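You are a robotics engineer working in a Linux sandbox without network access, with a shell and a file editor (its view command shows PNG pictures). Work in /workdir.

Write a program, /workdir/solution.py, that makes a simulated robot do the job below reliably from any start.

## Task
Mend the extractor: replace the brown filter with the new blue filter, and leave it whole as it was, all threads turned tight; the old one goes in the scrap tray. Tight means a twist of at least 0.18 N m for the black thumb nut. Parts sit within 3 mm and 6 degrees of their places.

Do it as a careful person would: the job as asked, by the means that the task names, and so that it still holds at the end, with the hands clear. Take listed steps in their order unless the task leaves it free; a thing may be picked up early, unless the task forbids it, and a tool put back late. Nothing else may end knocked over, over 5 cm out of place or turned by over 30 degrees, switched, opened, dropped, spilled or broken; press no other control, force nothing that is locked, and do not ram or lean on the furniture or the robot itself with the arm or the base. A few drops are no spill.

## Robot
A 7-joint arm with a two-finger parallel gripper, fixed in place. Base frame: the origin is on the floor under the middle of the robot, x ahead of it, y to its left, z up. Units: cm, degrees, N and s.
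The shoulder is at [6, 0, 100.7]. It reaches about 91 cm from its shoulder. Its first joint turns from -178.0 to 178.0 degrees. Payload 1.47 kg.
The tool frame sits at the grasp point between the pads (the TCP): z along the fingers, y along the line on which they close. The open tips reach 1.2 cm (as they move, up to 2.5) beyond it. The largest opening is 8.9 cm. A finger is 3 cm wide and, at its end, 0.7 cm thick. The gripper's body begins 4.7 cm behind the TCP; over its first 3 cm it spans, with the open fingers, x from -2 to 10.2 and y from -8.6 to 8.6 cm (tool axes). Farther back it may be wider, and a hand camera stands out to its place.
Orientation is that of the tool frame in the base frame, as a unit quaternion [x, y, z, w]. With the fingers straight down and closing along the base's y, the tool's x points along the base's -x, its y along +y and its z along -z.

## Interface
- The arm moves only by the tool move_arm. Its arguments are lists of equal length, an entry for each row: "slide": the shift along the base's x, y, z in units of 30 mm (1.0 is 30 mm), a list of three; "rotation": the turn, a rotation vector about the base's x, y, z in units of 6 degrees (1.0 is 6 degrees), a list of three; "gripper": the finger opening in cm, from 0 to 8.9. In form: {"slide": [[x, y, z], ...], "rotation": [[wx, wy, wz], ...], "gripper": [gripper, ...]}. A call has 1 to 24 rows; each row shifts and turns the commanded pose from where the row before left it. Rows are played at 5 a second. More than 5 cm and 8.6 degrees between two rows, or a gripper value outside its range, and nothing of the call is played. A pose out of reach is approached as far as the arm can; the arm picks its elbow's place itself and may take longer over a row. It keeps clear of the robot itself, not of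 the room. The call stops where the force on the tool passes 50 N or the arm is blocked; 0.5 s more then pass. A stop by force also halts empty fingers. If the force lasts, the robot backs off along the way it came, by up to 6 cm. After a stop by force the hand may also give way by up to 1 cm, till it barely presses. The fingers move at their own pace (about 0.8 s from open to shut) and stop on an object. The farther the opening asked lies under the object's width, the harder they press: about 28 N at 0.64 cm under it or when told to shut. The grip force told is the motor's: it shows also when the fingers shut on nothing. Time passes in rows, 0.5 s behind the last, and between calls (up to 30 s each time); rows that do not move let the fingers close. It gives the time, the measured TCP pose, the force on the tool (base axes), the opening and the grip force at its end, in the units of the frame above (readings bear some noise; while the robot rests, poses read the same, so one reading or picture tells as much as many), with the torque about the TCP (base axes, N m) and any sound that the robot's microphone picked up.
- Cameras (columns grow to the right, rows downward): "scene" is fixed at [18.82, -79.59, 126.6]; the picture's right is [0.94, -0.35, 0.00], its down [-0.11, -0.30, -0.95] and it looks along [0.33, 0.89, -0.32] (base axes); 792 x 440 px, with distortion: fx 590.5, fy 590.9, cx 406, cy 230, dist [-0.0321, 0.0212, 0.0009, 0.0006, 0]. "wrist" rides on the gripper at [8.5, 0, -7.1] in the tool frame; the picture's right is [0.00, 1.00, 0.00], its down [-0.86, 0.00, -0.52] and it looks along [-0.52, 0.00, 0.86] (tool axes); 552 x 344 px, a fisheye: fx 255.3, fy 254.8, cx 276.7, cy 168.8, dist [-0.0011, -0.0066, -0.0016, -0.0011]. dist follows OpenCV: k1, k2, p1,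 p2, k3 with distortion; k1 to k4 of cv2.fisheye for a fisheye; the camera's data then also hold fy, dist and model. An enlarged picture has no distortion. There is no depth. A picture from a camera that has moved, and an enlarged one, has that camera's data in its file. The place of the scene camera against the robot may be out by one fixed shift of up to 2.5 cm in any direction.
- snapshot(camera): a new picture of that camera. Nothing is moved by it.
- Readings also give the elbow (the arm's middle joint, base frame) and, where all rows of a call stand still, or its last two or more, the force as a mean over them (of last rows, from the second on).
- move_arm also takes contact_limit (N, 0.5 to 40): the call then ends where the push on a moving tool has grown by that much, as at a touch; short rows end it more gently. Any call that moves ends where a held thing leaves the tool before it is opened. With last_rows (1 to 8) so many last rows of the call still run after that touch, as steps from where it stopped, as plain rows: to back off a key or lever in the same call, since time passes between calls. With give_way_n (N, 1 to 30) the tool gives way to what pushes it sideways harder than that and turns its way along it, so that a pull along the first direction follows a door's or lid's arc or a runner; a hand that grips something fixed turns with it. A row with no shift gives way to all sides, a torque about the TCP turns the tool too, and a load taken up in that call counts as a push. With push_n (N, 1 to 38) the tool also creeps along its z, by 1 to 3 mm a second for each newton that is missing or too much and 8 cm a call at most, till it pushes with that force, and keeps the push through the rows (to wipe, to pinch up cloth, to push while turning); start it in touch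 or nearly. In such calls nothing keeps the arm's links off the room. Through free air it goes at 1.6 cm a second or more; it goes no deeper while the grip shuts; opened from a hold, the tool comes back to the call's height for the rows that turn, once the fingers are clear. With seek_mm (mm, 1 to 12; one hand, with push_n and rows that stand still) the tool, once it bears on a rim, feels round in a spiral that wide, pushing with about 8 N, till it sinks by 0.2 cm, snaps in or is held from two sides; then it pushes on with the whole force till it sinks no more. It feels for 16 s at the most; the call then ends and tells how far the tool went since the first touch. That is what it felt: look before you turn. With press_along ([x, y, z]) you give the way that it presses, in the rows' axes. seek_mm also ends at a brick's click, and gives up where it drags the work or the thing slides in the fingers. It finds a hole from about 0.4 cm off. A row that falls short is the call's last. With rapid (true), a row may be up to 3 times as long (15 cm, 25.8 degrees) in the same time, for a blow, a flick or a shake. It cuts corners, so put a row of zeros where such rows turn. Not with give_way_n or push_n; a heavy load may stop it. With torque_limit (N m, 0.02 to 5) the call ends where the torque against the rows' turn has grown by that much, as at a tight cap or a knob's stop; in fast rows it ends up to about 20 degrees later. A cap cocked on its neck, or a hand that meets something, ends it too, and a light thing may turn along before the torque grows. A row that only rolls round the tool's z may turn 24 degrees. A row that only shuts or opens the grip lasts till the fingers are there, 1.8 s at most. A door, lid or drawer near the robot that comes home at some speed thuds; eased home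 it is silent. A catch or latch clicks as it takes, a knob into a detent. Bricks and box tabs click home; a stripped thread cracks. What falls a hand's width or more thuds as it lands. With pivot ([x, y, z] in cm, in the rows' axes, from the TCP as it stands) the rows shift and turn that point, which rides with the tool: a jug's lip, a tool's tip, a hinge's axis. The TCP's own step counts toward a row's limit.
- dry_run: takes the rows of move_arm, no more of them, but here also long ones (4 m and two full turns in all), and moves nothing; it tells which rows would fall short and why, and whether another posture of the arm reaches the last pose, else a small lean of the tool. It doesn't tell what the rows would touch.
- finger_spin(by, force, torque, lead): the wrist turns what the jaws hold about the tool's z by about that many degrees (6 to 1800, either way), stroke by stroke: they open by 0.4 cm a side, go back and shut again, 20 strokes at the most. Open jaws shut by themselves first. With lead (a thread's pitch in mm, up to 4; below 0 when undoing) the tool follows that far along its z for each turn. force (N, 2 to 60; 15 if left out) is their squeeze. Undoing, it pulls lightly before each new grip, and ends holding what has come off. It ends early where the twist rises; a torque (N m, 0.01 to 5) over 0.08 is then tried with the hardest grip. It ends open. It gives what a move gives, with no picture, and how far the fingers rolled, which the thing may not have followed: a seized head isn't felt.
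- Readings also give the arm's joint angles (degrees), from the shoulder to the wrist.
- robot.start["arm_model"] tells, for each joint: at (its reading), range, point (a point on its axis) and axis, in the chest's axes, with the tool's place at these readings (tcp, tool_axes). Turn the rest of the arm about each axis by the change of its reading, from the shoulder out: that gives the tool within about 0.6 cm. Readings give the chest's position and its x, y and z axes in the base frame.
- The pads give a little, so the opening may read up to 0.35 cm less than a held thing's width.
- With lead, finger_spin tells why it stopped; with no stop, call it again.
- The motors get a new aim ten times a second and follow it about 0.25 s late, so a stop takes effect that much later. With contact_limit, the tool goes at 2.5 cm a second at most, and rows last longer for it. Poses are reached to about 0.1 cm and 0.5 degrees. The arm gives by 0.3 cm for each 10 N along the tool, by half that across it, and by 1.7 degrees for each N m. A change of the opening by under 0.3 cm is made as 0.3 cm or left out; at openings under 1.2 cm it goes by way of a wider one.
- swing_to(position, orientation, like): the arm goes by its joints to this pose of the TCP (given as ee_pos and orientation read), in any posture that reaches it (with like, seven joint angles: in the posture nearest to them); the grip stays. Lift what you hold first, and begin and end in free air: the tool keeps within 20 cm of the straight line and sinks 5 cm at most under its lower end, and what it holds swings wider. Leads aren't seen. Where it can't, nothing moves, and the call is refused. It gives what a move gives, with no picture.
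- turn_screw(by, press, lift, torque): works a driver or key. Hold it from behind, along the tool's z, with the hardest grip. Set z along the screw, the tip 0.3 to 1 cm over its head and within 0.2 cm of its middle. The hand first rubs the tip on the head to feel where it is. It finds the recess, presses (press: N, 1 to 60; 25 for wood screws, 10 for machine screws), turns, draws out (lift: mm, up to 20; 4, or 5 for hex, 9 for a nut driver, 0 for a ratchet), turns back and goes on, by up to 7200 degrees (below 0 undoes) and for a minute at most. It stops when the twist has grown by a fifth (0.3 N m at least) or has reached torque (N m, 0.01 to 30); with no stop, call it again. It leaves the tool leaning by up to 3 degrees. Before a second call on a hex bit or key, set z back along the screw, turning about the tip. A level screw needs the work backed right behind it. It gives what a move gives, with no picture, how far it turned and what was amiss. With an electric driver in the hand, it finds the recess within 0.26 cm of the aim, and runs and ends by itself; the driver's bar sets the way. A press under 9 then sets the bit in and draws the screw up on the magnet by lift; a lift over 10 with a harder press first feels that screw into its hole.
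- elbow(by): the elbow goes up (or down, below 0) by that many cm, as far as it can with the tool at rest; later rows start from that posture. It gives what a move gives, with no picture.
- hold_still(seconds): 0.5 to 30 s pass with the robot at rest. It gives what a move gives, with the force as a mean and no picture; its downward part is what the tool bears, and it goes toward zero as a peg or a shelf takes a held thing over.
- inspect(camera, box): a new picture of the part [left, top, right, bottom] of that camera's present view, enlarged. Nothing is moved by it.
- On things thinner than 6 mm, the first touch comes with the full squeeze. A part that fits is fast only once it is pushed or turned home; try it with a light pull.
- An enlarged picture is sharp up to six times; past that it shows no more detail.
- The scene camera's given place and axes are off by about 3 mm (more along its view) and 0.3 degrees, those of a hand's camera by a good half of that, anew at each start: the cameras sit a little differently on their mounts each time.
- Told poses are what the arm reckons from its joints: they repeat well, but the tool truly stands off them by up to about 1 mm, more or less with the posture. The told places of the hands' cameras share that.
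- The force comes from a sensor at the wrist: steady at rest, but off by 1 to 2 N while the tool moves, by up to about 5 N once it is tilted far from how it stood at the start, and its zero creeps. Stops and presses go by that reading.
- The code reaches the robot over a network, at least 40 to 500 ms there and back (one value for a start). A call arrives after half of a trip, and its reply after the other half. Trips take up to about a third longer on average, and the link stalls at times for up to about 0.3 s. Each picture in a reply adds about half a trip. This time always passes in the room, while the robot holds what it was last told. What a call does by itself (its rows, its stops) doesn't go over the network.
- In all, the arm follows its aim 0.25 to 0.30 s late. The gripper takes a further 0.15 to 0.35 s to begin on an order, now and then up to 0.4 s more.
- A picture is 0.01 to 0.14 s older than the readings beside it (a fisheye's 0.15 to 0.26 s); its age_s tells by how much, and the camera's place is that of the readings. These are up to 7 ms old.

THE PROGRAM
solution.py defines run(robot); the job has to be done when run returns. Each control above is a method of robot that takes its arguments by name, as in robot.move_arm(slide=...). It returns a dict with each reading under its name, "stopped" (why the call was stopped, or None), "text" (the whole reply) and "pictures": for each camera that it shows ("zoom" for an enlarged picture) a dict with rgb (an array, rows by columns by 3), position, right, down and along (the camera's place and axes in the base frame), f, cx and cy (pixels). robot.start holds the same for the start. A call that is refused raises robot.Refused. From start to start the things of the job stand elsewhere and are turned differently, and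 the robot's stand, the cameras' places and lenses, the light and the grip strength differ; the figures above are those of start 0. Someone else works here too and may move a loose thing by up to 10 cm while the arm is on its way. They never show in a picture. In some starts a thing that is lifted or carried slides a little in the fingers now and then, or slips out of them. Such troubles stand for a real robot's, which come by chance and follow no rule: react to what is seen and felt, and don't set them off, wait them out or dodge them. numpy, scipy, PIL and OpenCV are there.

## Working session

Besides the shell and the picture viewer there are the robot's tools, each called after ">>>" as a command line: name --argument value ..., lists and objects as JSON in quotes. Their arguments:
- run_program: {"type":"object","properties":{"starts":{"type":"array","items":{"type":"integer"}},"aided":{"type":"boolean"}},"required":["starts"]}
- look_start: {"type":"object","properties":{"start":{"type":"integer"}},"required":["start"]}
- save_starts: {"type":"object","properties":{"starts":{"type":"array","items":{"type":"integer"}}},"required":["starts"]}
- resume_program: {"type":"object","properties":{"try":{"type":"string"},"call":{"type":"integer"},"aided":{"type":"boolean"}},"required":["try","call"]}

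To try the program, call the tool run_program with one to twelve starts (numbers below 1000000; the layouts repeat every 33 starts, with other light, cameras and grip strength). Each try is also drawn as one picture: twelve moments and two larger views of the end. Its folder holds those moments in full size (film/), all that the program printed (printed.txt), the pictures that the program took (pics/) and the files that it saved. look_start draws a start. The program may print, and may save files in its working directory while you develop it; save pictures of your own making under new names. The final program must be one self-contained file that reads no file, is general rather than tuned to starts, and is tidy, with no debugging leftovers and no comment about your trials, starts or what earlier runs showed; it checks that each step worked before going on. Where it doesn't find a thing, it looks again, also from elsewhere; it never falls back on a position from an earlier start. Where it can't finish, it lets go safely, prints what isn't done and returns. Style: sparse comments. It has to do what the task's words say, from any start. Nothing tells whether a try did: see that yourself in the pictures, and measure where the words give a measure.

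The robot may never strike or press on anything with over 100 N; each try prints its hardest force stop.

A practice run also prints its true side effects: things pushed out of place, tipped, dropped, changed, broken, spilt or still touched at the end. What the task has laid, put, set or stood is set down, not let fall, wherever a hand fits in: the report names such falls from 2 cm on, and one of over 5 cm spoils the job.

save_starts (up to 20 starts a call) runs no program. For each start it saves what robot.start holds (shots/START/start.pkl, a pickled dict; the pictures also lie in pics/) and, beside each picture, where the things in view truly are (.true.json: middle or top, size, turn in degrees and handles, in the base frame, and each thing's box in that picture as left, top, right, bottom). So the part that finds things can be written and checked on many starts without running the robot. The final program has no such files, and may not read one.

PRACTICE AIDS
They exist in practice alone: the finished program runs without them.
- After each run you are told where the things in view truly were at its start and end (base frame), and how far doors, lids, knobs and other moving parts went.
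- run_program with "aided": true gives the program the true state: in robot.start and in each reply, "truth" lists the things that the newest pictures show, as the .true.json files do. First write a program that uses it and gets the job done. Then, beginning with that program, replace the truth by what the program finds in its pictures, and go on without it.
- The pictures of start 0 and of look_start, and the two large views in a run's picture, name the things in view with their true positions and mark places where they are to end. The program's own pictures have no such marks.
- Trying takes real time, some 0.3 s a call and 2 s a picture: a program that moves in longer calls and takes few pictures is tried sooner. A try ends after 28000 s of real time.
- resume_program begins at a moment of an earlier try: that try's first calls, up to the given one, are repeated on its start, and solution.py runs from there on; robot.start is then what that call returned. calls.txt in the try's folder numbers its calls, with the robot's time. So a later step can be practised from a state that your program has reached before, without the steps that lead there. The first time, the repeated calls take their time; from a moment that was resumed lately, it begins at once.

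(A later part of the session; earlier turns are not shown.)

```bash
cd /workdir && cat src/c_arm.py
```

```text
# ---------------------------------------------------------------- the arm

def hand(yaw, tilt=0.0):
    """Fingers down and leaning forward by tilt, with the camera toward yaw."""
    return Rotation.from_euler("ZYX", [yaw, -tilt, 180], degrees=True)


def tip_reach(width):
    return np.interp(width, [0, 3, 4, 5.6, 6.5, 7.5, 8.9], [2.44, 2.5, 2.43, 2.2, 2.02, 1.76, 1.23])


def stretch(place, pose):
    """How far the wrist is from the shoulder."""
    axis = pose.apply(UP)
    flange = place - 24.7 * axis - SHOULDER
    along = flange @ axis
    return np.hypot(np.linalg.norm(flange - along * axis) - 7.6, along)


def grasp_offset(part, yaw, tilt):
    """From the middle of a part's underside to the TCP that holds it."""
    tip, sin, cos = tip_reach(2 * part.radius), np.sin(np.radians(tilt)), np.cos(np.radians(tilt))
    return (part.bite + tip * cos + 1.5 * sin) * UP - max(tip * sin - 1.5 * cos - 0.2, 0) * heading(yaw)


def hand_points(width):
    """Points on the fingers, the camera, the palm and the wrist, in the tool frame."""
    side = [(x, width / 2 + out, z) for x in (-1.5, 0, 1.5)
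            for out, z in ((0.5, tip_reach(width)), (1.8, 0), (3.2, -2.5))]
    side += [(x, y, -4.7) for x, y in ((-2, 4), (2, 4), (-2, 8.6), (2, 8.6), (7, 2), (10.2, 1), (10.2, 3))]
    side += [(x, y, z) for x, y in ((-5.5, 1), (-4, 4), (0, 5.5), (4, 4), (5.5, 1))
             for z in (-10, -14, -18, -22, -26, -30)]
    return np.vstack([side, np.array(side) * [1, -1, 1]])


class Arm:
    """The robot's controls with its latest readings."""

    def __init__(self, robot):
        self.robot = robot
        self.mount = np.zeros(6)
        self.held_width = None
        self.note(robot.start)
        self.grip = min(self.width, 8.9)
        self.lens = robot.start["pictures"]["wrist"], self.place, self.pose

    def note(self, reply):
        self.place = np.array(reply["ee_pos"], float)
        self.pose = Rotation.from_quat(reply["orientation"])
        self.width, self.joints = reply["width"], reply["joint angles"]

    def call(self, control, **arguments):
        """Tells why the call was stopped, if it was."""
        try:
            reply = getattr(self.robot, control)(**arguments)
        except self.robot.Refused as refusal:
            raise Trouble(f"{control} was refused: {refusal}") from refusal
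        self.note(reply)
        if self.held_width and self.width < self.held_width - 0.7:
            self.held_width = None
            raise Slipped("the part slipped out of the fingers")
        return reply["stopped"]

    def play(self, shift, turn, count, **options):
        """Spreads a shift and a turn over rows, and lets the arm come to rest."""
        rows = [(np.asarray(shift) / count / 3, np.asarray(turn) / count / 6)] * count
        rows.append((np.zeros(3), np.zeros(3)))
        for first in range(0, len(rows), 24):
            slides, turns = np.array(rows[first:first + 24]).transpose(1, 0, 2).tolist()
            stopped = self.call("move_arm", slide=slides, rotation=turns,
                                gripper=[self.grip] * len(slides), **options)
            if stopped:
                return stopped
        return None

    def feel(self, place, pose=None, step=0.5, **options):
        """Goes toward a pose; tells why it stopped short, if it did."""
        turn = np.zeros(3) if pose is None else (pose * self.pose.inv()).as_rotvec(degrees=True)
        rows = max(np.linalg.norm(place - self.place) / step, np.linalg.norm(turn) / 8, 1)
        return self.play(place - self.place, turn, int(np.ceil(rows)), **options)

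    def move(self, place, pose=None, step=3.0, **options):
        stopped = self.feel(place, pose, step, **options)
        if stopped or np.linalg.norm(place - self.place) > 1.0:
            raise Trouble(f"the hand did not get to {place.round(1)}: {stopped or 'out of reach'}")

    def align(self, place, pose):
        for _ in range(3):
            self.move(place, pose, step=2.0)
            if np.linalg.norm(place - self.place) < 0.08 and (pose * self.pose.inv()).magnitude() < 0.012:
                return

    def unroll(self):
        """Turns the last joint back to the middle of its range."""
        angle = -self.joints[6]
        if abs(angle) > 20:
            self.play(np.zeros(3), angle * self.pose.apply(UP), int(np.ceil(abs(angle) / 20)))

    def spin(self, angle, **options):
        """Turns the nut between the fingers along its thread."""
        self.held_width = None
        stopped = self.call("finger_spin", by=angle, force=25, lead=float(np.sign(angle)) * PITCH_MM, **options)
        self.grip = self.width
        return stopped or ""

    def press(self, force, rows=4, **options):
        return self.play(np.zeros(3), np.zeros(3), rows, push_n=force, press_along=[0, 0, -1], **options)

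    def open(self, width):
        self.held_width = None
        if abs(min(width, 8.9) - self.grip) > 0.1:
            self.grip = min(float(width), 8.9)
            self.play(np.zeros(3), np.zeros(3), 1)

    def close(self, width):
        self.grip = 0.0
        self.play(np.zeros(3), np.zeros(3), 2)
        if abs(self.width - width) > 0.35:
            raise Trouble(f"the fingers closed to {self.width} cm instead of {width:.1f}")
        self.held_width = self.width

    def swing(self, place, pose):
        stopped = self.call("swing_to", position=place.tolist(), orientation=pose.as_quat().tolist(),
                            like=[float(azimuth(place)), 0, 0, 100, 0, 60, 0])
        if stopped:
            raise Trouble(f"the swing was stopped: {stopped}")

    def camera(self):
        data, place, pose = self.lens
        turn = self.pose * pose.inv()
        moved = {key: turn.apply(np.array(data[key])) for key in ("right", "down", "along")}
        moved["position"] = self.place + turn.apply(data["position"] - place)
        return Camera({**data, **moved}, self.mount)

    def look(self, point=None, reach=5.0):
        """The hand camera's picture, enlarged around the point if one is given and in view."""
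        if point is not None:
            camera = self.camera()
            height, width = camera.data["rgb"].shape[:2]
            middle, half = camera.project(point), reach * camera.scale(point)
            box = np.r_[middle - half, middle + half].clip(0, [width, height] * 2).astype(int)
            if min(box[2:] - box[:2]) > 20:
                reply = self.robot.inspect(camera="wrist", box=box.tolist())
                return View(reply["pictures"]["zoom"], self.mount)
        return View(self.robot.snapshot(camera="wrist")["pictures"]["wrist"], self.mount)
```

```bash
cd /workdir && sed -n 1,420p src/d_job.py
```

```text
# ---------------------------------------------------------------- the job

class Job:
    def __init__(self, robot):
        self.arm = Arm(robot)
        self.bench = USUAL_BENCH
        self.rod = self.tray = None
        self.stack = [BROWN, PAPER, FELT, COVER, NUT]
        self.loose = {}
        self.scrapped = self.unseated = self.tight = self.done = False
        self.part = self.held = self.hold = None
        self.tilt = 0
        self.map = Grid((45, 15), 80, 0.5)
        self.bare = np.zeros(self.map.x.shape, bool)
        self.tall = np.zeros(self.map.x.shape)

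    # ---- room to move

    def heights(self, points, skip):
        """How high things stand at these points, leaving out the parts in skip."""
        things = [(self.rod, 1.42 * BODY_HALF, BODY_TOP)]
        things += [(place, part.radius + 0.5, part.height + 0.5)
                   for part, place in self.loose.items() if part not in skip]
        if "rod" not in skip:
            things.append((self.rod, 4.5, ROD_TOP + 2))
        height = self.map.read(self.tall, points)
        for middle, radius, top in things:
            away = np.hypot(*(points[:, :2] - middle[:2]).T)
            height = np.maximum(height, top * np.clip(1 + (radius - away) / 1.5, 0, 1))
        return self.bench + height

    def awkwardness(self, place, pose, width, skip):
        points = place + pose.apply(hand_points(width))
        reach = stretch(place, pose)
        return (5 * np.maximum(self.heights(points, skip) - points[:, 2], 0).sum()
                + 30 * max(reach - 63.4, 0) + max(26 - reach, 0))

    def best_hand(self, point, tilts, places, width, skip, shunned=()):
        """The yaw and tilt that suit best; places(yaw, tilt) lists where the TCP has to go."""
        def cost(choice):
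            yaw, tilt = choice
            return (((yaw - azimuth(point)) / 50) ** 2 + abs(tilt - tilts[0]) / 8
                    + sum(20 * np.cos(np.radians(yaw - bad)) ** 6 for bad in shunned)
                    + sum(self.awkwardness(place, hand(yaw, tilt), width, skip) for place in places(yaw, tilt)))

        return min(((azimuth(point) + off, tilt) for off in range(-80, 81, 10) for tilt in tilts), key=cost)

    def overhead(self, place, pose):
        """Above the place and clear of the rod."""
        for rise in (5.5, 5.0, 4.5, 4.1, 3.8):
            high = at(place, self.bench + ROD_TOP + rise)
            if stretch(high, pose) < 63.8:
                break
        return high

    def rise(self):
        arm = self.arm
        high = self.overhead(arm.place, arm.pose)
        if arm.place[2] < high[2] - 0.5:
            arm.move(high, step=2.0)

    def travel(self, place, pose):
        arm = self.arm
        if apart(place, arm.place) > 2 or (pose * arm.pose.inv()).magnitude() > 0.3:
            self.rise()
            high = self.overhead(place, pose)
            arm.move(at(place, max(place[2], high[2])), pose)
            if abs(arm.joints[2]) > 25:
                arm.call("elbow", by=10)
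        near = at(place, max(place[2], min(arm.place[2], self.bench + 13)))
        if np.linalg.norm(near - arm.place) > 0.3:
            arm.move(near, pose, step=2.0)
        if near[2] > place[2]:
            arm.move(place, pose, contact_limit=6)

    def lookout(self, point):
        """A wide view down on the point, past whatever the fingers hold."""
        def places(yaw, _):
            if self.held:
                return [at(point, self.bench + 24) - 15 * heading(yaw)]
            return [at(SHOULDER, self.bench + 33) + np.clip(apart(point, SHOULDER) - 6, 42, 62) * heading(yaw)]

        yaw, tilt = self.best_hand(point, [36], places, 6, []) if self.held else (azimuth(point), 30)
        self.travel(places(yaw, tilt)[0], hand(yaw, tilt))
        return self.arm.look()

    def sweep(self):
        """Wide views of the bench, one after another."""
        for yaw in (55, 20, -15, -50, 0, 40, 85):
            place = at(SHOULDER, self.bench + 38) + 54 * heading(yaw)
            self.arm.move(place, hand(yaw, 30), step=4.5)
            yield self.arm.look(), place + 8 * heading(yaw)

    def wide_views(self, point):
        yield self.lookout(point), point
        yield from self.sweep()

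    # ---- getting to know the bench

    def survey(self):
        arm = self.arm
        arm.open(8.9)
        arm.swing(at(SHOULDER, self.bench + 38) + 54 * heading(55), hand(55, 30))
        views, extractors, blues = [], [], []
        for view, middle in self.sweep():
            views.append(view)
            grid = Grid(middle, 36, 0.3)
            extractors += find_extractor(view, grid, self.bench, self.stack)
            blues += find_part(view, BLUE, grid, self.bench + TRAY_FLOOR)
            if self.tray is None:
                self.tray = find_tray(view, grid, self.bench)
            sure = all(max((score for _, score in found), default=0) > 0.5 for found in (extractors, blues))
            if sure and self.tray is not None and len(views) >= 3:
                break
        if not extractors or not blues or self.tray is None:
            raise Trouble("the extractor, the blue filter and the scrap tray were not all found")
        self.rod = at(max(extractors, key=lambda found: found[1])[0], self.bench)
        self.loose[BLUE] = at(max(blues, key=lambda found: found[1])[0], self.bench + TRAY_FLOOR)
        views.append(self.lookout(self.rod))
        self.chart(views)

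    def chart(self, views):
        """Marks the bare bench, and takes whatever else stands on it to be tall."""
        grid = self.map
        self.bare = sum(bare_bench(view, grid, self.bench, self.rod).astype(int) for view in views) >= 2
        low = self.bare | (grid.away(self.rod) < 10.5)
        for middle in (self.tray, self.loose[BLUE]):
            low |= grid.away(middle) < 11
        sector = np.rint(azimuth((grid.x, grid.y)) / 2).astype(int) + 90
        front = np.full(181, 50.0)
        np.minimum.at(front, sector[low], grid.away(SHOULDER)[low])
        low |= grid.away(SHOULDER) < front[sector] + 2
        self.tall = maximum_filter(np.minimum(2.2 * grid.step * distance_transform_edt(~low), 28), 5)

    def calibrate(self):
        """Finds how the hand camera sits on its mount, from views all round the stack."""
        arm = self.arm
        yaw = azimuth(self.rod)
        views = []
        for off, tilt in ((0, 30), (-85, 0), (0, 0), (85, 0)):
            pose = hand(yaw + off, tilt)
            self.travel(self.overhead(self.rod, pose), pose)
            views.append(arm.look(self.rod + 11.5 * UP, 6.5))
            if len(views) == 1:
                found = find_extractor(views[0], Grid(self.rod, 9, 0.15), self.bench, self.stack)
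                if not found or found[0][1] < 0.45:
                    raise Trouble("the extractor is not where it was seen")
                self.rod = at(found[0][0], self.bench)
        shape = extractor_shape(self.stack)
        rod, mount, _ = fit_mount(views, shape, self.rod)
        if min(fit_shape(View(view.data, mount), shape, rod, STANDING).support for view in views) < 0.5:
            raise Trouble("the views of the extractor do not agree")
        arm.mount, self.rod, self.bench = mount, rod, rod[2]

    # ---- looking

    def level(self, part):
        """Where the part's underside belongs on the rod."""
        below = [other for other in self.stack if other is not part]
        return self.rod + (SEAT_TOP + sum(other.height for other in below)) * UP

    def standoff(self, yaw, tilt):
        """From the rod to a place where a held part does not hide the seat."""
        eye = hand(0, tilt).apply([8.5, 0, -7.1])
        shadow = max(eye[0] + (3.2 - eye[0]) * (eye[2] + 14.5) / (eye[2] + below) for below in (0, 3))
        return -max(shadow + SEAT_RADIUS, 4.5) * heading(yaw)

    def measure_rod(self, yaw, tilt):
        """Measures the extractor afresh, for it stands loose; ends near it."""
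        arm, pose = self.arm, hand(yaw, tilt)
        shape = extractor_shape([part for part in self.stack if part is not NUT])
        for _ in range(4):
            back = self.standoff(yaw, tilt) if self.held else 0
            self.travel(self.overhead(self.rod + back, pose), pose)
            view = arm.look(self.rod + 9 * UP, 7.5)
            fit = fit_shape(view, shape, self.rod, STANDING)
            if fit.support > 0.6:
                self.rod = at(fit.point, self.bench)
                return view
            found = find_extractor(view, Grid(self.rod, 5, 0.1), self.bench, self.stack)
            if not found or found[0][1] < 0.45:
                found = find_extractor(self.lookout(self.rod), Grid(self.rod, 18, 0.2), self.bench, self.stack)
            if found:
                self.rod = at(found[0][0], self.bench)
        raise Trouble("the extractor was not found again")

    def on_rod(self, view, part):
        """The part's fit, if the view shows it anywhere on the rod."""
        level = self.level(part)
        fits = []
        for rise in np.arange(0, self.bench + ROD_TOP + 0.3 - level[2], 0.4):
            fit = fit_shape(view, part_shape(part, with_foot=False), level + rise * UP, [0.1, 0.1, 0.3, 2, 2])
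            if fit.support > 0.55 and apart(fit.point, level) < 0.3 and face_likeness(view, part, fit) > 0.4:
                fits.append(fit)
                if fit.support > 0.8:
                    break
        return max(fits, key=lambda fit: fit.support, default=None)

    def sits(self, fit, part):
        return (fit is not None and abs(fit.point[2] - self.level(part)[2]) < 0.25
                and fit.axis[2] > np.cos(np.radians(5)))

    def spot(self, view, part, near, reach):
        """The part's fit, if the view shows it lying within reach of near."""
        fits = []
        for floor in {round(near[2], 1), round(self.bench + 0.2, 1)}:
            for point, _ in find_part(view, part, Grid(near, reach + part.radius + 2, 0.12), floor):
                fit = fit_shape(view, part_shape(part), at(point, floor), [1, 1, 0.3, 3, 3])
                if fit.support > 0.65 and face_likeness(view, part, fit) > 0.4:
                    fits.append(fit)
        return max(fits, key=lambda fit: fit.support, default=None)

    def search(self, part):
        """Looks for a loose part around its last place, then all over the bench."""
        for view, middle in self.wide_views(self.loose[part]):
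            for point, _ in find_part(view, part, Grid(middle, 32, 0.2), self.bench + 0.2):
                guess = at(point, self.bench + 0.2)
                fit = self.spot(self.arm.look(guess, 7), part, guess, 2)
                if fit:
                    self.loose[part] = fit.point
                    return
        raise Trouble(f"the {part.name} was not found")

    def gauge(self):
        """Measures how the held part lies in the fingers; tells whether it was seen."""
        arm, part = self.arm, self.held
        point, axis = self.underside(), arm.pose.apply(self.hold.axis)
        view = arm.look(point + 0.5 * part.height * axis, part.radius + 2.2)
        best = None
        for x, z in [(0, 0)] + [(x, z) for x in (0, -0.5, 0.5) for z in (0.5, 1.0, 0, -0.4)]:
            fit = fit_shape(view, part_shape(part), point + arm.pose.apply([x, 0, z]), [0.5, 0.5, 0.5, 3, 3], axis)
            if best is None or fit.support > best.support + 0.05:
                best = fit
            if best.support > 0.7:
                break
        # The black nut shows little of its outline against the fingers or a dark floor.
        if best.support < (0.35 if np.linalg.norm(best.point - point) < 0.3 else 0.5):
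            return False
        inward = arm.pose.inv()
        self.hold = Fit(inward.apply(best.point - arm.place), inward.apply(best.axis), best.support)
        return True

    def carry_pose(self, yaw):
        """The hand's pose that has the held part level, and the way from the TCP to its underside."""
        x, _, z = self.hold.axis
        tilt = np.degrees(np.arctan2(x, -z))
        pose = hand(yaw, tilt if abs(tilt - self.tilt) > 2 else self.tilt)
        return pose, pose.apply(self.hold.point)

    # ---- taking

    def tilts(self, part):
        """Only a leaning hand reaches down past the rod to the lowest filter."""
        if part in (BROWN, BLUE):
            return 36, 40, 45, 50, 55, 60
        return (0,) if part is NUT else (0, 5, 10, 15)

    def reach_for(self, part, foot, yaw, tilt):
        """Lowers the open fingers round the part; tells whether they got there."""
        arm = self.arm
        place = foot + grasp_offset(part, yaw, tilt)
        arm.align(at(place, arm.place[2]), hand(yaw, tilt))
        if arm.feel(place, contact_limit=3.5):
            if arm.place[2] - place[2] > part.rim - part.bite - 1.0:
                arm.move(arm.place + 4 * UP)
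                return False
            arm.move(arm.place + 0.15 * UP)
        return True

    def seize(self, part, foot, tilt):
        arm = self.arm
        arm.close(2 * part.radius - 0.08)
        point = arm.pose.inv().apply(foot - arm.place) * [1, 0, 1]
        self.held, self.tilt, self.hold = part, tilt, Fit(point, arm.pose.inv().apply(UP), 1.0)

    def pick_up(self, part):
        arm = self.arm
        opening = 2 * part.radius + 1.7
        shunned = []
        for _ in range(6):
            foot = self.loose[part]
            yaw, tilt = self.best_hand(foot, self.tilts(part), lambda *way: [foot + grasp_offset(part, *way)],
                                       opening, [part], shunned)
            arm.open(opening)
            self.travel(foot + grasp_offset(part, yaw, tilt) + (part.height + 2.5) * UP, hand(yaw, tilt))
            fit = self.spot(arm.look(foot + part.height * UP, part.radius + 2.5), part, foot, 2)
            if fit is None:
                self.search(part)
                continue
            self.loose[part] = fit.point
            if apart(fit.point, foot) > 1.5:
                continue
            if self.reach_for(part, fit.point, yaw, tilt):
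                self.seize(part, fit.point, tilt)
                arm.move(arm.place + 4 * UP, step=1.5)
                self.gauge()
                return
            shunned.append(yaw)
        raise Trouble(f"the fingers did not get round the {part.name}")

    def rod_hand(self, part, tilts):
        def places(yaw, tilt):
            high = self.overhead(self.rod, hand(yaw, tilt))
            return [self.level(part) + grasp_offset(part, yaw, tilt), high, high + self.standoff(yaw, tilt)]

        return self.best_hand(self.rod, tilts, places, 2 * part.radius + 1.7, ["rod", part])

    def reach_onto_rod(self, part):
        """Brings the open fingers round the top part of the stack; tells its place and the tilt."""
        yaw, tilt = self.rod_hand(part, self.tilts(part))
        self.arm.open(2 * part.radius + 1.7)
        fit = self.on_rod(self.measure_rod(yaw, tilt), part)
        if fit is None:
            raise Trouble(f"the {part.name} is not on the rod")
        foot = self.level(part) if self.sits(fit, part) else at(self.rod, fit.point[2])
        if not self.reach_for(part, foot, yaw, tilt):
            raise Trouble(f"the fingers did not get round the {part.name}")
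        return foot, tilt

    def underside(self):
        return self.arm.place + self.arm.pose.apply(self.hold.point)

    def take_off(self, part):
        arm = self.arm
        foot, tilt = self.reach_onto_rod(part)
        if part is NUT:
            self.unscrew()
            foot = arm.place - grasp_offset(part, 0, 0)
        self.seize(part, foot, tilt)
        self.lift_clear()

    def lift_clear(self):
        arm = self.arm
        for _ in range(4):
            arm.feel(arm.place + max(self.bench + ROD_TOP + 0.9 - self.underside()[2], 0) * UP, contact_limit=10)
            if self.held is NUT:
                arm.unroll()
            self.gauge()
            if self.underside()[2] > self.bench + ROD_TOP + 0.4:
                self.stack = [part for part in self.stack if part is not self.held]
                self.unseated = False
                return
        raise Trouble(f"the {self.held.name} did not come off the rod")

    def unscrew(self):
        self.tight = False
        for _ in range(6):
            stopped = self.arm.spin(-1800)
            if "come off" in stopped:
                return
            if stopped:
                break
        raise Trouble("the nut did not come off its thread")

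    # ---- putting

    def let_go(self):
        arm, part = self.arm, self.held
        arm.open(2 * part.radius + 1.5)
        self.held = None

    def set_down(self, point):
        """Stands the held part at the point; tells whether nothing was in the way."""
        arm, part = self.arm, self.held
        yaw, _ = self.best_hand(point, [self.tilt], lambda *way: [point + grasp_offset(part, *way)],
                                2 * part.radius + 1.5, [part])
        pose, offset = self.carry_pose(yaw)
        self.travel(point - offset + 4 * UP, pose)
        self.gauge()
        pose, offset = self.carry_pose(yaw)
        place = point - offset
        if not arm.feel(place + 0.8 * UP, pose, contact_limit=4):
            arm.feel(place - 0.8 * UP, step=0.2, contact_limit=3)
        if arm.place[2] > place[2] + 0.7:
            arm.move(arm.place + 4 * UP)
            return False
        self.loose[part] = arm.place + offset
        self.let_go()
        arm.move(arm.place + (part.height + 2.5) * UP, step=1.5)
        return True

    def free_spot(self, part):
        grid = self.map
        room = grid.step * distance_transform_edt(self.bare)
        room = np.minimum(room, grid.away(self.rod) - 1.42 * BODY_HALF - 1)
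        room = np.minimum(room, grid.away(self.tray) - 0.71 * TRAY_SIDE)
        for other, place in self.loose.items():
            if other is not part:
                room = np.minimum(room, grid.away(place) - other.radius)
        reach = grid.away(SHOULDER)
        cost = (0.2 * grid.away(self.rod) + np.maximum(9 - room, 0) ** 2 / 2
                + np.maximum(abs(reach - 48) - 12, 0) + 0.5 * maximum_filter(self.tall, 49))
        cell = np.unravel_index(np.where(room > part.radius + 1.5, cost, np.inf).argmin(), cost.shape)
        if room[cell] <= part.radius + 1.5:
            raise Trouble("there is no free place on the bench")
        return at(grid.point(cell), self.bench)

    def park(self, part):
        for _ in range(4):
            spot = self.free_spot(part)
            if self.set_down(spot):
                return
            self.bare &= self.map.away(spot) > 4
        raise Trouble(f"the {part.name} could not be set down")

    def find_scrap_tray(self):
        for view, middle in self.wide_views(self.tray):
            tray = find_tray(view, Grid(middle, 36, 0.3), self.bench)
            if tray is not None:
                self.tray = tray
                return
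        raise Trouble("the scrap tray was not found")

    def scrap(self, part):
        tray = find_tray(self.lookout(self.tray), Grid(self.tray, 25, 0.3), self.bench)
        if tray is not None:
            self.tray = tray
        if not self.set_down(at(self.tray, self.bench + TRAY_FLOOR)):
```

```bash
cd /workdir && sed -n '421,$p' src/d_job.py; cat dev/harness.py; cat dev/build.sh
```

```text
            raise Trouble(f"the {part.name} could not be set down in the tray")
        self.check_scrapped()

    def check_scrapped(self):
        self.find_scrap_tray()
        middle = at(self.tray, self.bench + TRAY_FLOOR)
        fit = self.spot(self.arm.look(middle, 9), BROWN, middle, 6)
        if fit is None or apart(fit.point, middle) > 5:
            raise Trouble("the brown filter is not in the scrap tray")
        self.loose[BROWN], self.scrapped = fit.point, True

    def over_rod(self, part):
        """Brings the held part level and in line, just above the rod."""
        yaw, tilt = self.rod_hand(part, [self.tilt])
        self.measure_rod(yaw, tilt)
        if not self.gauge():
            raise Trouble(f"the {part.name} is not seen well in the fingers")
        pose, offset = self.carry_pose(yaw)
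        place = self.rod + (ROD_TOP + 0.5) * UP - offset
        self.arm.move(at(place, max(self.arm.place[2], place[2] + 0.3)), pose)
        self.arm.align(place, pose)
        return yaw, place

    def thread(self, part):
        """Slides the held part down the rod onto the stack."""
        arm = self.arm
        yaw, start = self.over_rod(part)
        depth = self.bench + ROD_TOP + 0.5 - self.level(part)[2]

        def gone():
            return start[2] - arm.place[2]

        arm.feel(start - min(1.6, depth) * UP, step=0.2, contact_limit=3)
        if gone() < 1.0:
            arm.press(6, seek_mm=5)
        if gone() < 1.0:
            raise Trouble(f"the {part.name} did not go onto the rod")
        self.stack.append(part)
        del self.loose[part]
        if gone() < depth - 0.7:
            arm.feel(at(arm.place, start[2] - depth + 0.5), contact_limit=5)
        for force in (6, 6, 8, 10):
            if gone() < depth - 0.7:
                arm.press(force, rows=12, give_way_n=2)
        if gone() < depth - 0.7:
            raise Trouble(f"the {part.name} stuck on the rod")
        if gone() < depth - 0.1:
            arm.feel(at(arm.place, start[2] - depth - 0.5), step=0.2, contact_limit=4)
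        self.let_go()
        self.rise()
        if not self.sits(self.on_rod(self.measure_rod(yaw, self.tilt), part), part):
            raise Trouble(f"the {part.name} does not sit on the stack")

    def start_nut(self, part):
        """Sets the held nut on the rod's end and runs it down."""
        arm = self.arm
        _, start = self.over_rod(part)
        arm.feel(start - 1.2 * UP, step=0.15, contact_limit=3)
        if arm.place[2] > start[2] - 0.85:
            arm.press(4, seek_mm=3)
        self.stack.append(part)
        del self.loose[part]
        self.held = None
        self.run_down()

    def run_down(self):
        arm = self.arm
        for _ in range(4):
            stopped = arm.spin(1800, torque=TWIST)
            if stopped:
                break
        if "torque asked" in stopped:
            self.tight = "torque asked" in arm.spin(45, torque=TWIST)
        self.rise()
        arm.unroll()
        if not self.sits(self.on_rod(self.measure_rod(azimuth(self.rod), 0), NUT), NUT):
            self.tight = False
            raise Trouble("the nut does not sit on the cover")
        if not self.tight:
            raise Trouble("the nut did not get tight")

    # ---- the steps

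    def shift(self, part, put):
        self.part = part
        if part is BROWN:
            self.find_scrap_tray()
        if part in self.stack:
            self.take_off(part)
        else:
            self.pick_up(part)
        put(part)

    def advance(self):
        """Does whatever comes next, going by what is on the rod."""
        count = len(self.stack)
        if self.unseated or self.stack != MENDED[:count]:
            self.shift(self.stack[-1], self.scrap if self.stack[-1] is BROWN else self.park)
        elif not self.scrapped:
            self.shift(BROWN, self.scrap)
        elif count < len(MENDED):
            self.shift(MENDED[count], self.start_nut if MENDED[count] is NUT else self.thread)
        elif not self.tight:
            self.part = NUT
            self.reach_onto_rod(NUT)
            self.run_down()
        else:
            self.part, self.scrapped = BROWN, False
            self.check_scrapped()
            self.done = True

    def recover(self):
        """Frees the hand and finds out whether the part in question is on the rod."""
        arm, part = self.arm, self.part
        if self.held and arm.held_width:
            if apart(self.underside(), self.rod) < SEAT_RADIUS:
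                self.lift_clear()
            self.park(part)
            return
        self.held = None
        self.loose.setdefault(part, at(arm.place, self.bench))
        arm.open(2 * part.radius + 1.7)
        self.rise()
        arm.unroll()
        if part in self.stack or apart(arm.place, self.rod) < 12:
            self.stack = [other for other in self.stack if other is not part]
            fit = self.on_rod(self.measure_rod(*self.rod_hand(part, [20, 10, 30])), part)
            self.unseated = fit is not None and part is not NUT and not self.sits(fit, part)
            if fit is not None:
                self.stack.append(part)
                del self.loose[part]

    def work(self):
        setbacks = 0
        step = self.advance
        while not self.done:
            try:
                step()
                step = self.advance
            except Trouble:
                setbacks += 1
                if setbacks > 6:
                    raise
                step = self.recover

    def mend(self):
        self.survey()
        self.calibrate()
        self.work()
        self.lookout(self.rod)


def run(robot):
    Job(robot).mend()


# ======== development harness (not part of the final program) ========
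import builtins as _b, functools as _ft, pickle as _pk, traceback as _tb, time as _tm
_log = open('log.txt', 'w'); _depth = [0]; _truth = {}; _now = [0]; _job = [None]; _ncall = [0]
np.set_printoptions(precision=2, suppress=True, linewidth=200)
def _say(*a): _b.print('%6.1f ' % _now[0] + '  ' * _depth[0] + ' '.join(str(x) for x in a), file=_log, flush=True)
def print(*a): _say('PRINT', *a); _b.print(*a)
_NAMES = {'thumb nut': 'black thumb nut', 'cover': 'grey filter cover', 'felt filter': 'green felt filter', 'paper filter': 'pleated paper filter', 'brown filter': 'brown filter', 'blue filter': 'blue filter'}
def _short(x):
    if isinstance(x, Part): return x.name
    if isinstance(x, Fit): return 'Fit(%s lean %.1f sup %.2f)' % (x.point, np.degrees(np.arccos(min(1, abs(x.axis[2])))), x.support)
    if isinstance(x, Rotation): return 'R%s' % x.as_euler('ZYX', degrees=True).round(0)
    if isinstance(x, (View, Grid, Shape)): return type(x).__name__
    if isinstance(x, (float, np.floating)): return '%.2f' % x
    if isinstance(x, (list, tuple)): return '[' + ' '.join(_short(y) for y in x) + ']'
    if callable(x): return getattr(x, '__name__', 'f')
    return str(x)
class _Robot:
    def __init__(s, r): s._r = r; s.start = r.start; s.Refused = r.Refused; s._see(r.start)
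    def _see(s, o, name=''):
        tr = o.get('truth') or []
        if isinstance(tr, dict): tr = tr.get('things', [])
        for t in tr:
            if t.get('tilt') is None: continue
            c = np.array(t.get('centre', t.get('top')), float); old = _truth.get(t['name'])
            if old is None or np.linalg.norm(old[0] - c) > 0.05 or abs(old[1] - (t.get('tilt') or 0)) > 0.5 or (name == 'finger_spin' and 'nut' in t['name']):
                _say('      TRUE', t['name'], c, 'yaw', t.get('yaw'), 'tilt', t.get('tilt'))
            _truth[t['name']] = c, t.get('tilt') or 0
    def __getattr__(s, name):
        def f(**kw):
            o = getattr(s._r, name)(**kw); _ncall[0] += 1; _now[0] = o.get('time_s', _now[0])
            opts = {k: v for k, v in kw.items() if k not in ('slide', 'rotation', 'gripper', 'position', 'orientation', 'like', 'camera', 'press_along')}
            if 'ee_pos' in o:
                e = Rotation.from_quat(o['orientation']).as_euler('ZYX', degrees=True)
                _say('#%d' % _ncall[0], name[:4], opts or '', np.array(o['ee_pos']), 'y%.0f t%.1f' % (e[0], -e[1]), 'F', o['contact_force'], 'Tz', o['wrist_torque'][2], 'w', o['width'], 'j3/7', o['joint angles'][2], o['joint angles'][6], ('STOP ' + o['stopped'].split('; the commanded')[0].replace('the force on the tool changed by as much as was asked', 'contact').replace('stopped in ', '')[:150]) if o['stopped'] else '')
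                if name == 'finger_spin' or 'torque_limit' in kw or 'sound' in o: _say('     TEXT', [l for l in o['text'].split('\n') if not l.startswith(('time_s', 'ee_pos', 'orient', 'contact_f', 'width', 'joint', 'elbow', 'chest'))])
            else: _say('#%d' % _ncall[0], name, opts)
            s._see(o, name); return o
        return f
_nested = [False]; _troubles = []
def _state():
    j = _job[0]; d = {k: v for k, v in j.__dict__.items() if k != 'arm'}
    def plain(v):
        if isinstance(v, Part): return ('Part', v.name)
        if isinstance(v, Fit): return ('Fit', tuple(v))
        if isinstance(v, list): return [plain(x) for x in v]
        if isinstance(v, dict): return {plain(k): plain(x) for k, x in v.items()}
        return v
    d = {k: plain(v) for k, v in d.items() if not isinstance(v, Grid)}
    data, place, pose = j.arm.lens
    d['_arm'] = dict(mount=j.arm.mount, grip=j.arm.grip, held_width=j.arm.held_width)
    for k in ('bare', 'tall'): d[k] = d[k].astype(np.float16) if k == 'tall' else d[k]
    return d
def _trace(owner, name):
    f = getattr(owner, name) if owner else globals()[name]
    @_ft.wraps(f)
    def g(*a, **k):
        if owner and name not in _QUIET: _say('>', name, *[_short(x) for x in a[1:]]); _depth[0] += 1
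        if name in _MARKS and not _nested[0]: _pk.dump(_state(), open('state%03d.pkl' % _ncall[0], 'wb'))
        t = _tm.process_time()
        try: r = f(*a, **k)
        except Trouble as e:
            if owner and name not in _QUIET: _depth[0] -= 1
            if not getattr(e, 'said', 0): _say('! TROUBLE in', name, e); e.said = 1; _troubles.append('%d:%s' % (_now[0], str(e)[:60]))
            raise
        if owner and name not in _QUIET: _depth[0] -= 1
        if r is not None and not isinstance(r, View): _say('<', name, _short(r), '(%.1fs)' % (_tm.process_time() - t) if _tm.process_time() - t > 1 else '')
        if name in ('measure_rod', 'calibrate'): _say('  rod', a[0].rod, 'mount', a[0].arm.mount if name == 'calibrate' else '')
        if name == 'gauge': h = a[0].hold; _say('  hold', h.point, h.axis, 'world', a[0].arm.place + a[0].arm.pose.apply(h.point))
        if name == 'chart':
            j = a[0]; cv2.imwrite('map.png', cv2.resize(np.dstack([j.bare * 120, j.bare * 120, j.tall * 9]).astype(np.uint8)[::-1, ::-1], None, fx=2, fy=2))
        return r
    setattr(owner, name, g) if owner else globals().__setitem__(name, g)
_QUIET = {'best_hand', 'sits', 'on_rod', 'spot', 'free_spot'}; _MARKS = {'shift', 'recover'}
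_SKIP = {'heights', 'awkwardness', 'overhead', 'level', 'standoff', 'tilts', 'sweep', 'carry_pose', 'rise', 'travel', 'rod_hand', 'let_go', 'seize', 'mend', 'work', 'advance', 'underside', 'wide_views'}
for _n, _f in list(Job.__dict__.items()):
    if callable(_f) and not _n.startswith('_') and _n not in _SKIP: _trace(Job, _n)
for _n in ('fit_shape', 'find_extractor', 'find_tray', 'find_part', 'face_likeness'): _trace(None, _n)
_init = Job.__init__
def _init2(self, robot): _init(self, robot); _job[0] = self
Job.__init__ = _init2
_run = run
def _restore(robot, path):
    _ncall[0] = int(path[-7:-4])
    d = _pk.load(open(path, 'rb')); parts = {p.name: p for p in (NUT, COVER, FELT, PAPER, BROWN, BLUE)}
    def live(v):
        if isinstance(v, tuple) and v and isinstance(v[0], str) and v[0] == 'Part': return parts[v[1]]
        if isinstance(v, tuple) and v and isinstance(v[0], str) and v[0] == 'Fit': return Fit(*v[1])
        if isinstance(v, list): return [live(x) for x in v]
        if isinstance(v, dict): return {live(k): live(x) for k, x in v.items()}
        return v
    start = {**robot.hold_still(seconds=0.5)}; start['pictures'] = robot.snapshot(camera='wrist')['pictures']; robot.start = start
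    j = Job(robot); j.arm.__dict__.update(d.pop('_arm')); j.__dict__.update({k: live(v) for k, v in d.items()}); j.tall = j.tall.astype(float)
    return j
def run(robot):
    t = _tm.time(); robot = _Robot(robot)
    try:
        if 'resumed' in globals(): resumed(robot)
        else: _run(robot)
    except Exception: _say(_tb.format_exc()); _b.print(_tb.format_exc()[-150:])
    _b.print('calls', _ncall[0], 'sim', _now[0], 'real', round(_tm.time() - t), 'done', _job[0].done, _troubles)
#!/bin/bash
# build.sh final | dev [extra.py]
cd /workdir
if [ "$1" = final ]; then cat src/*.py > solution.py; else cat src/*.py dev/harness.py $2 > solution.py; fi
python3 -m py_compile solution.py && rm -rf __pycache__; python3 -m pyflakes solution.py 2>/dev/null | head
```

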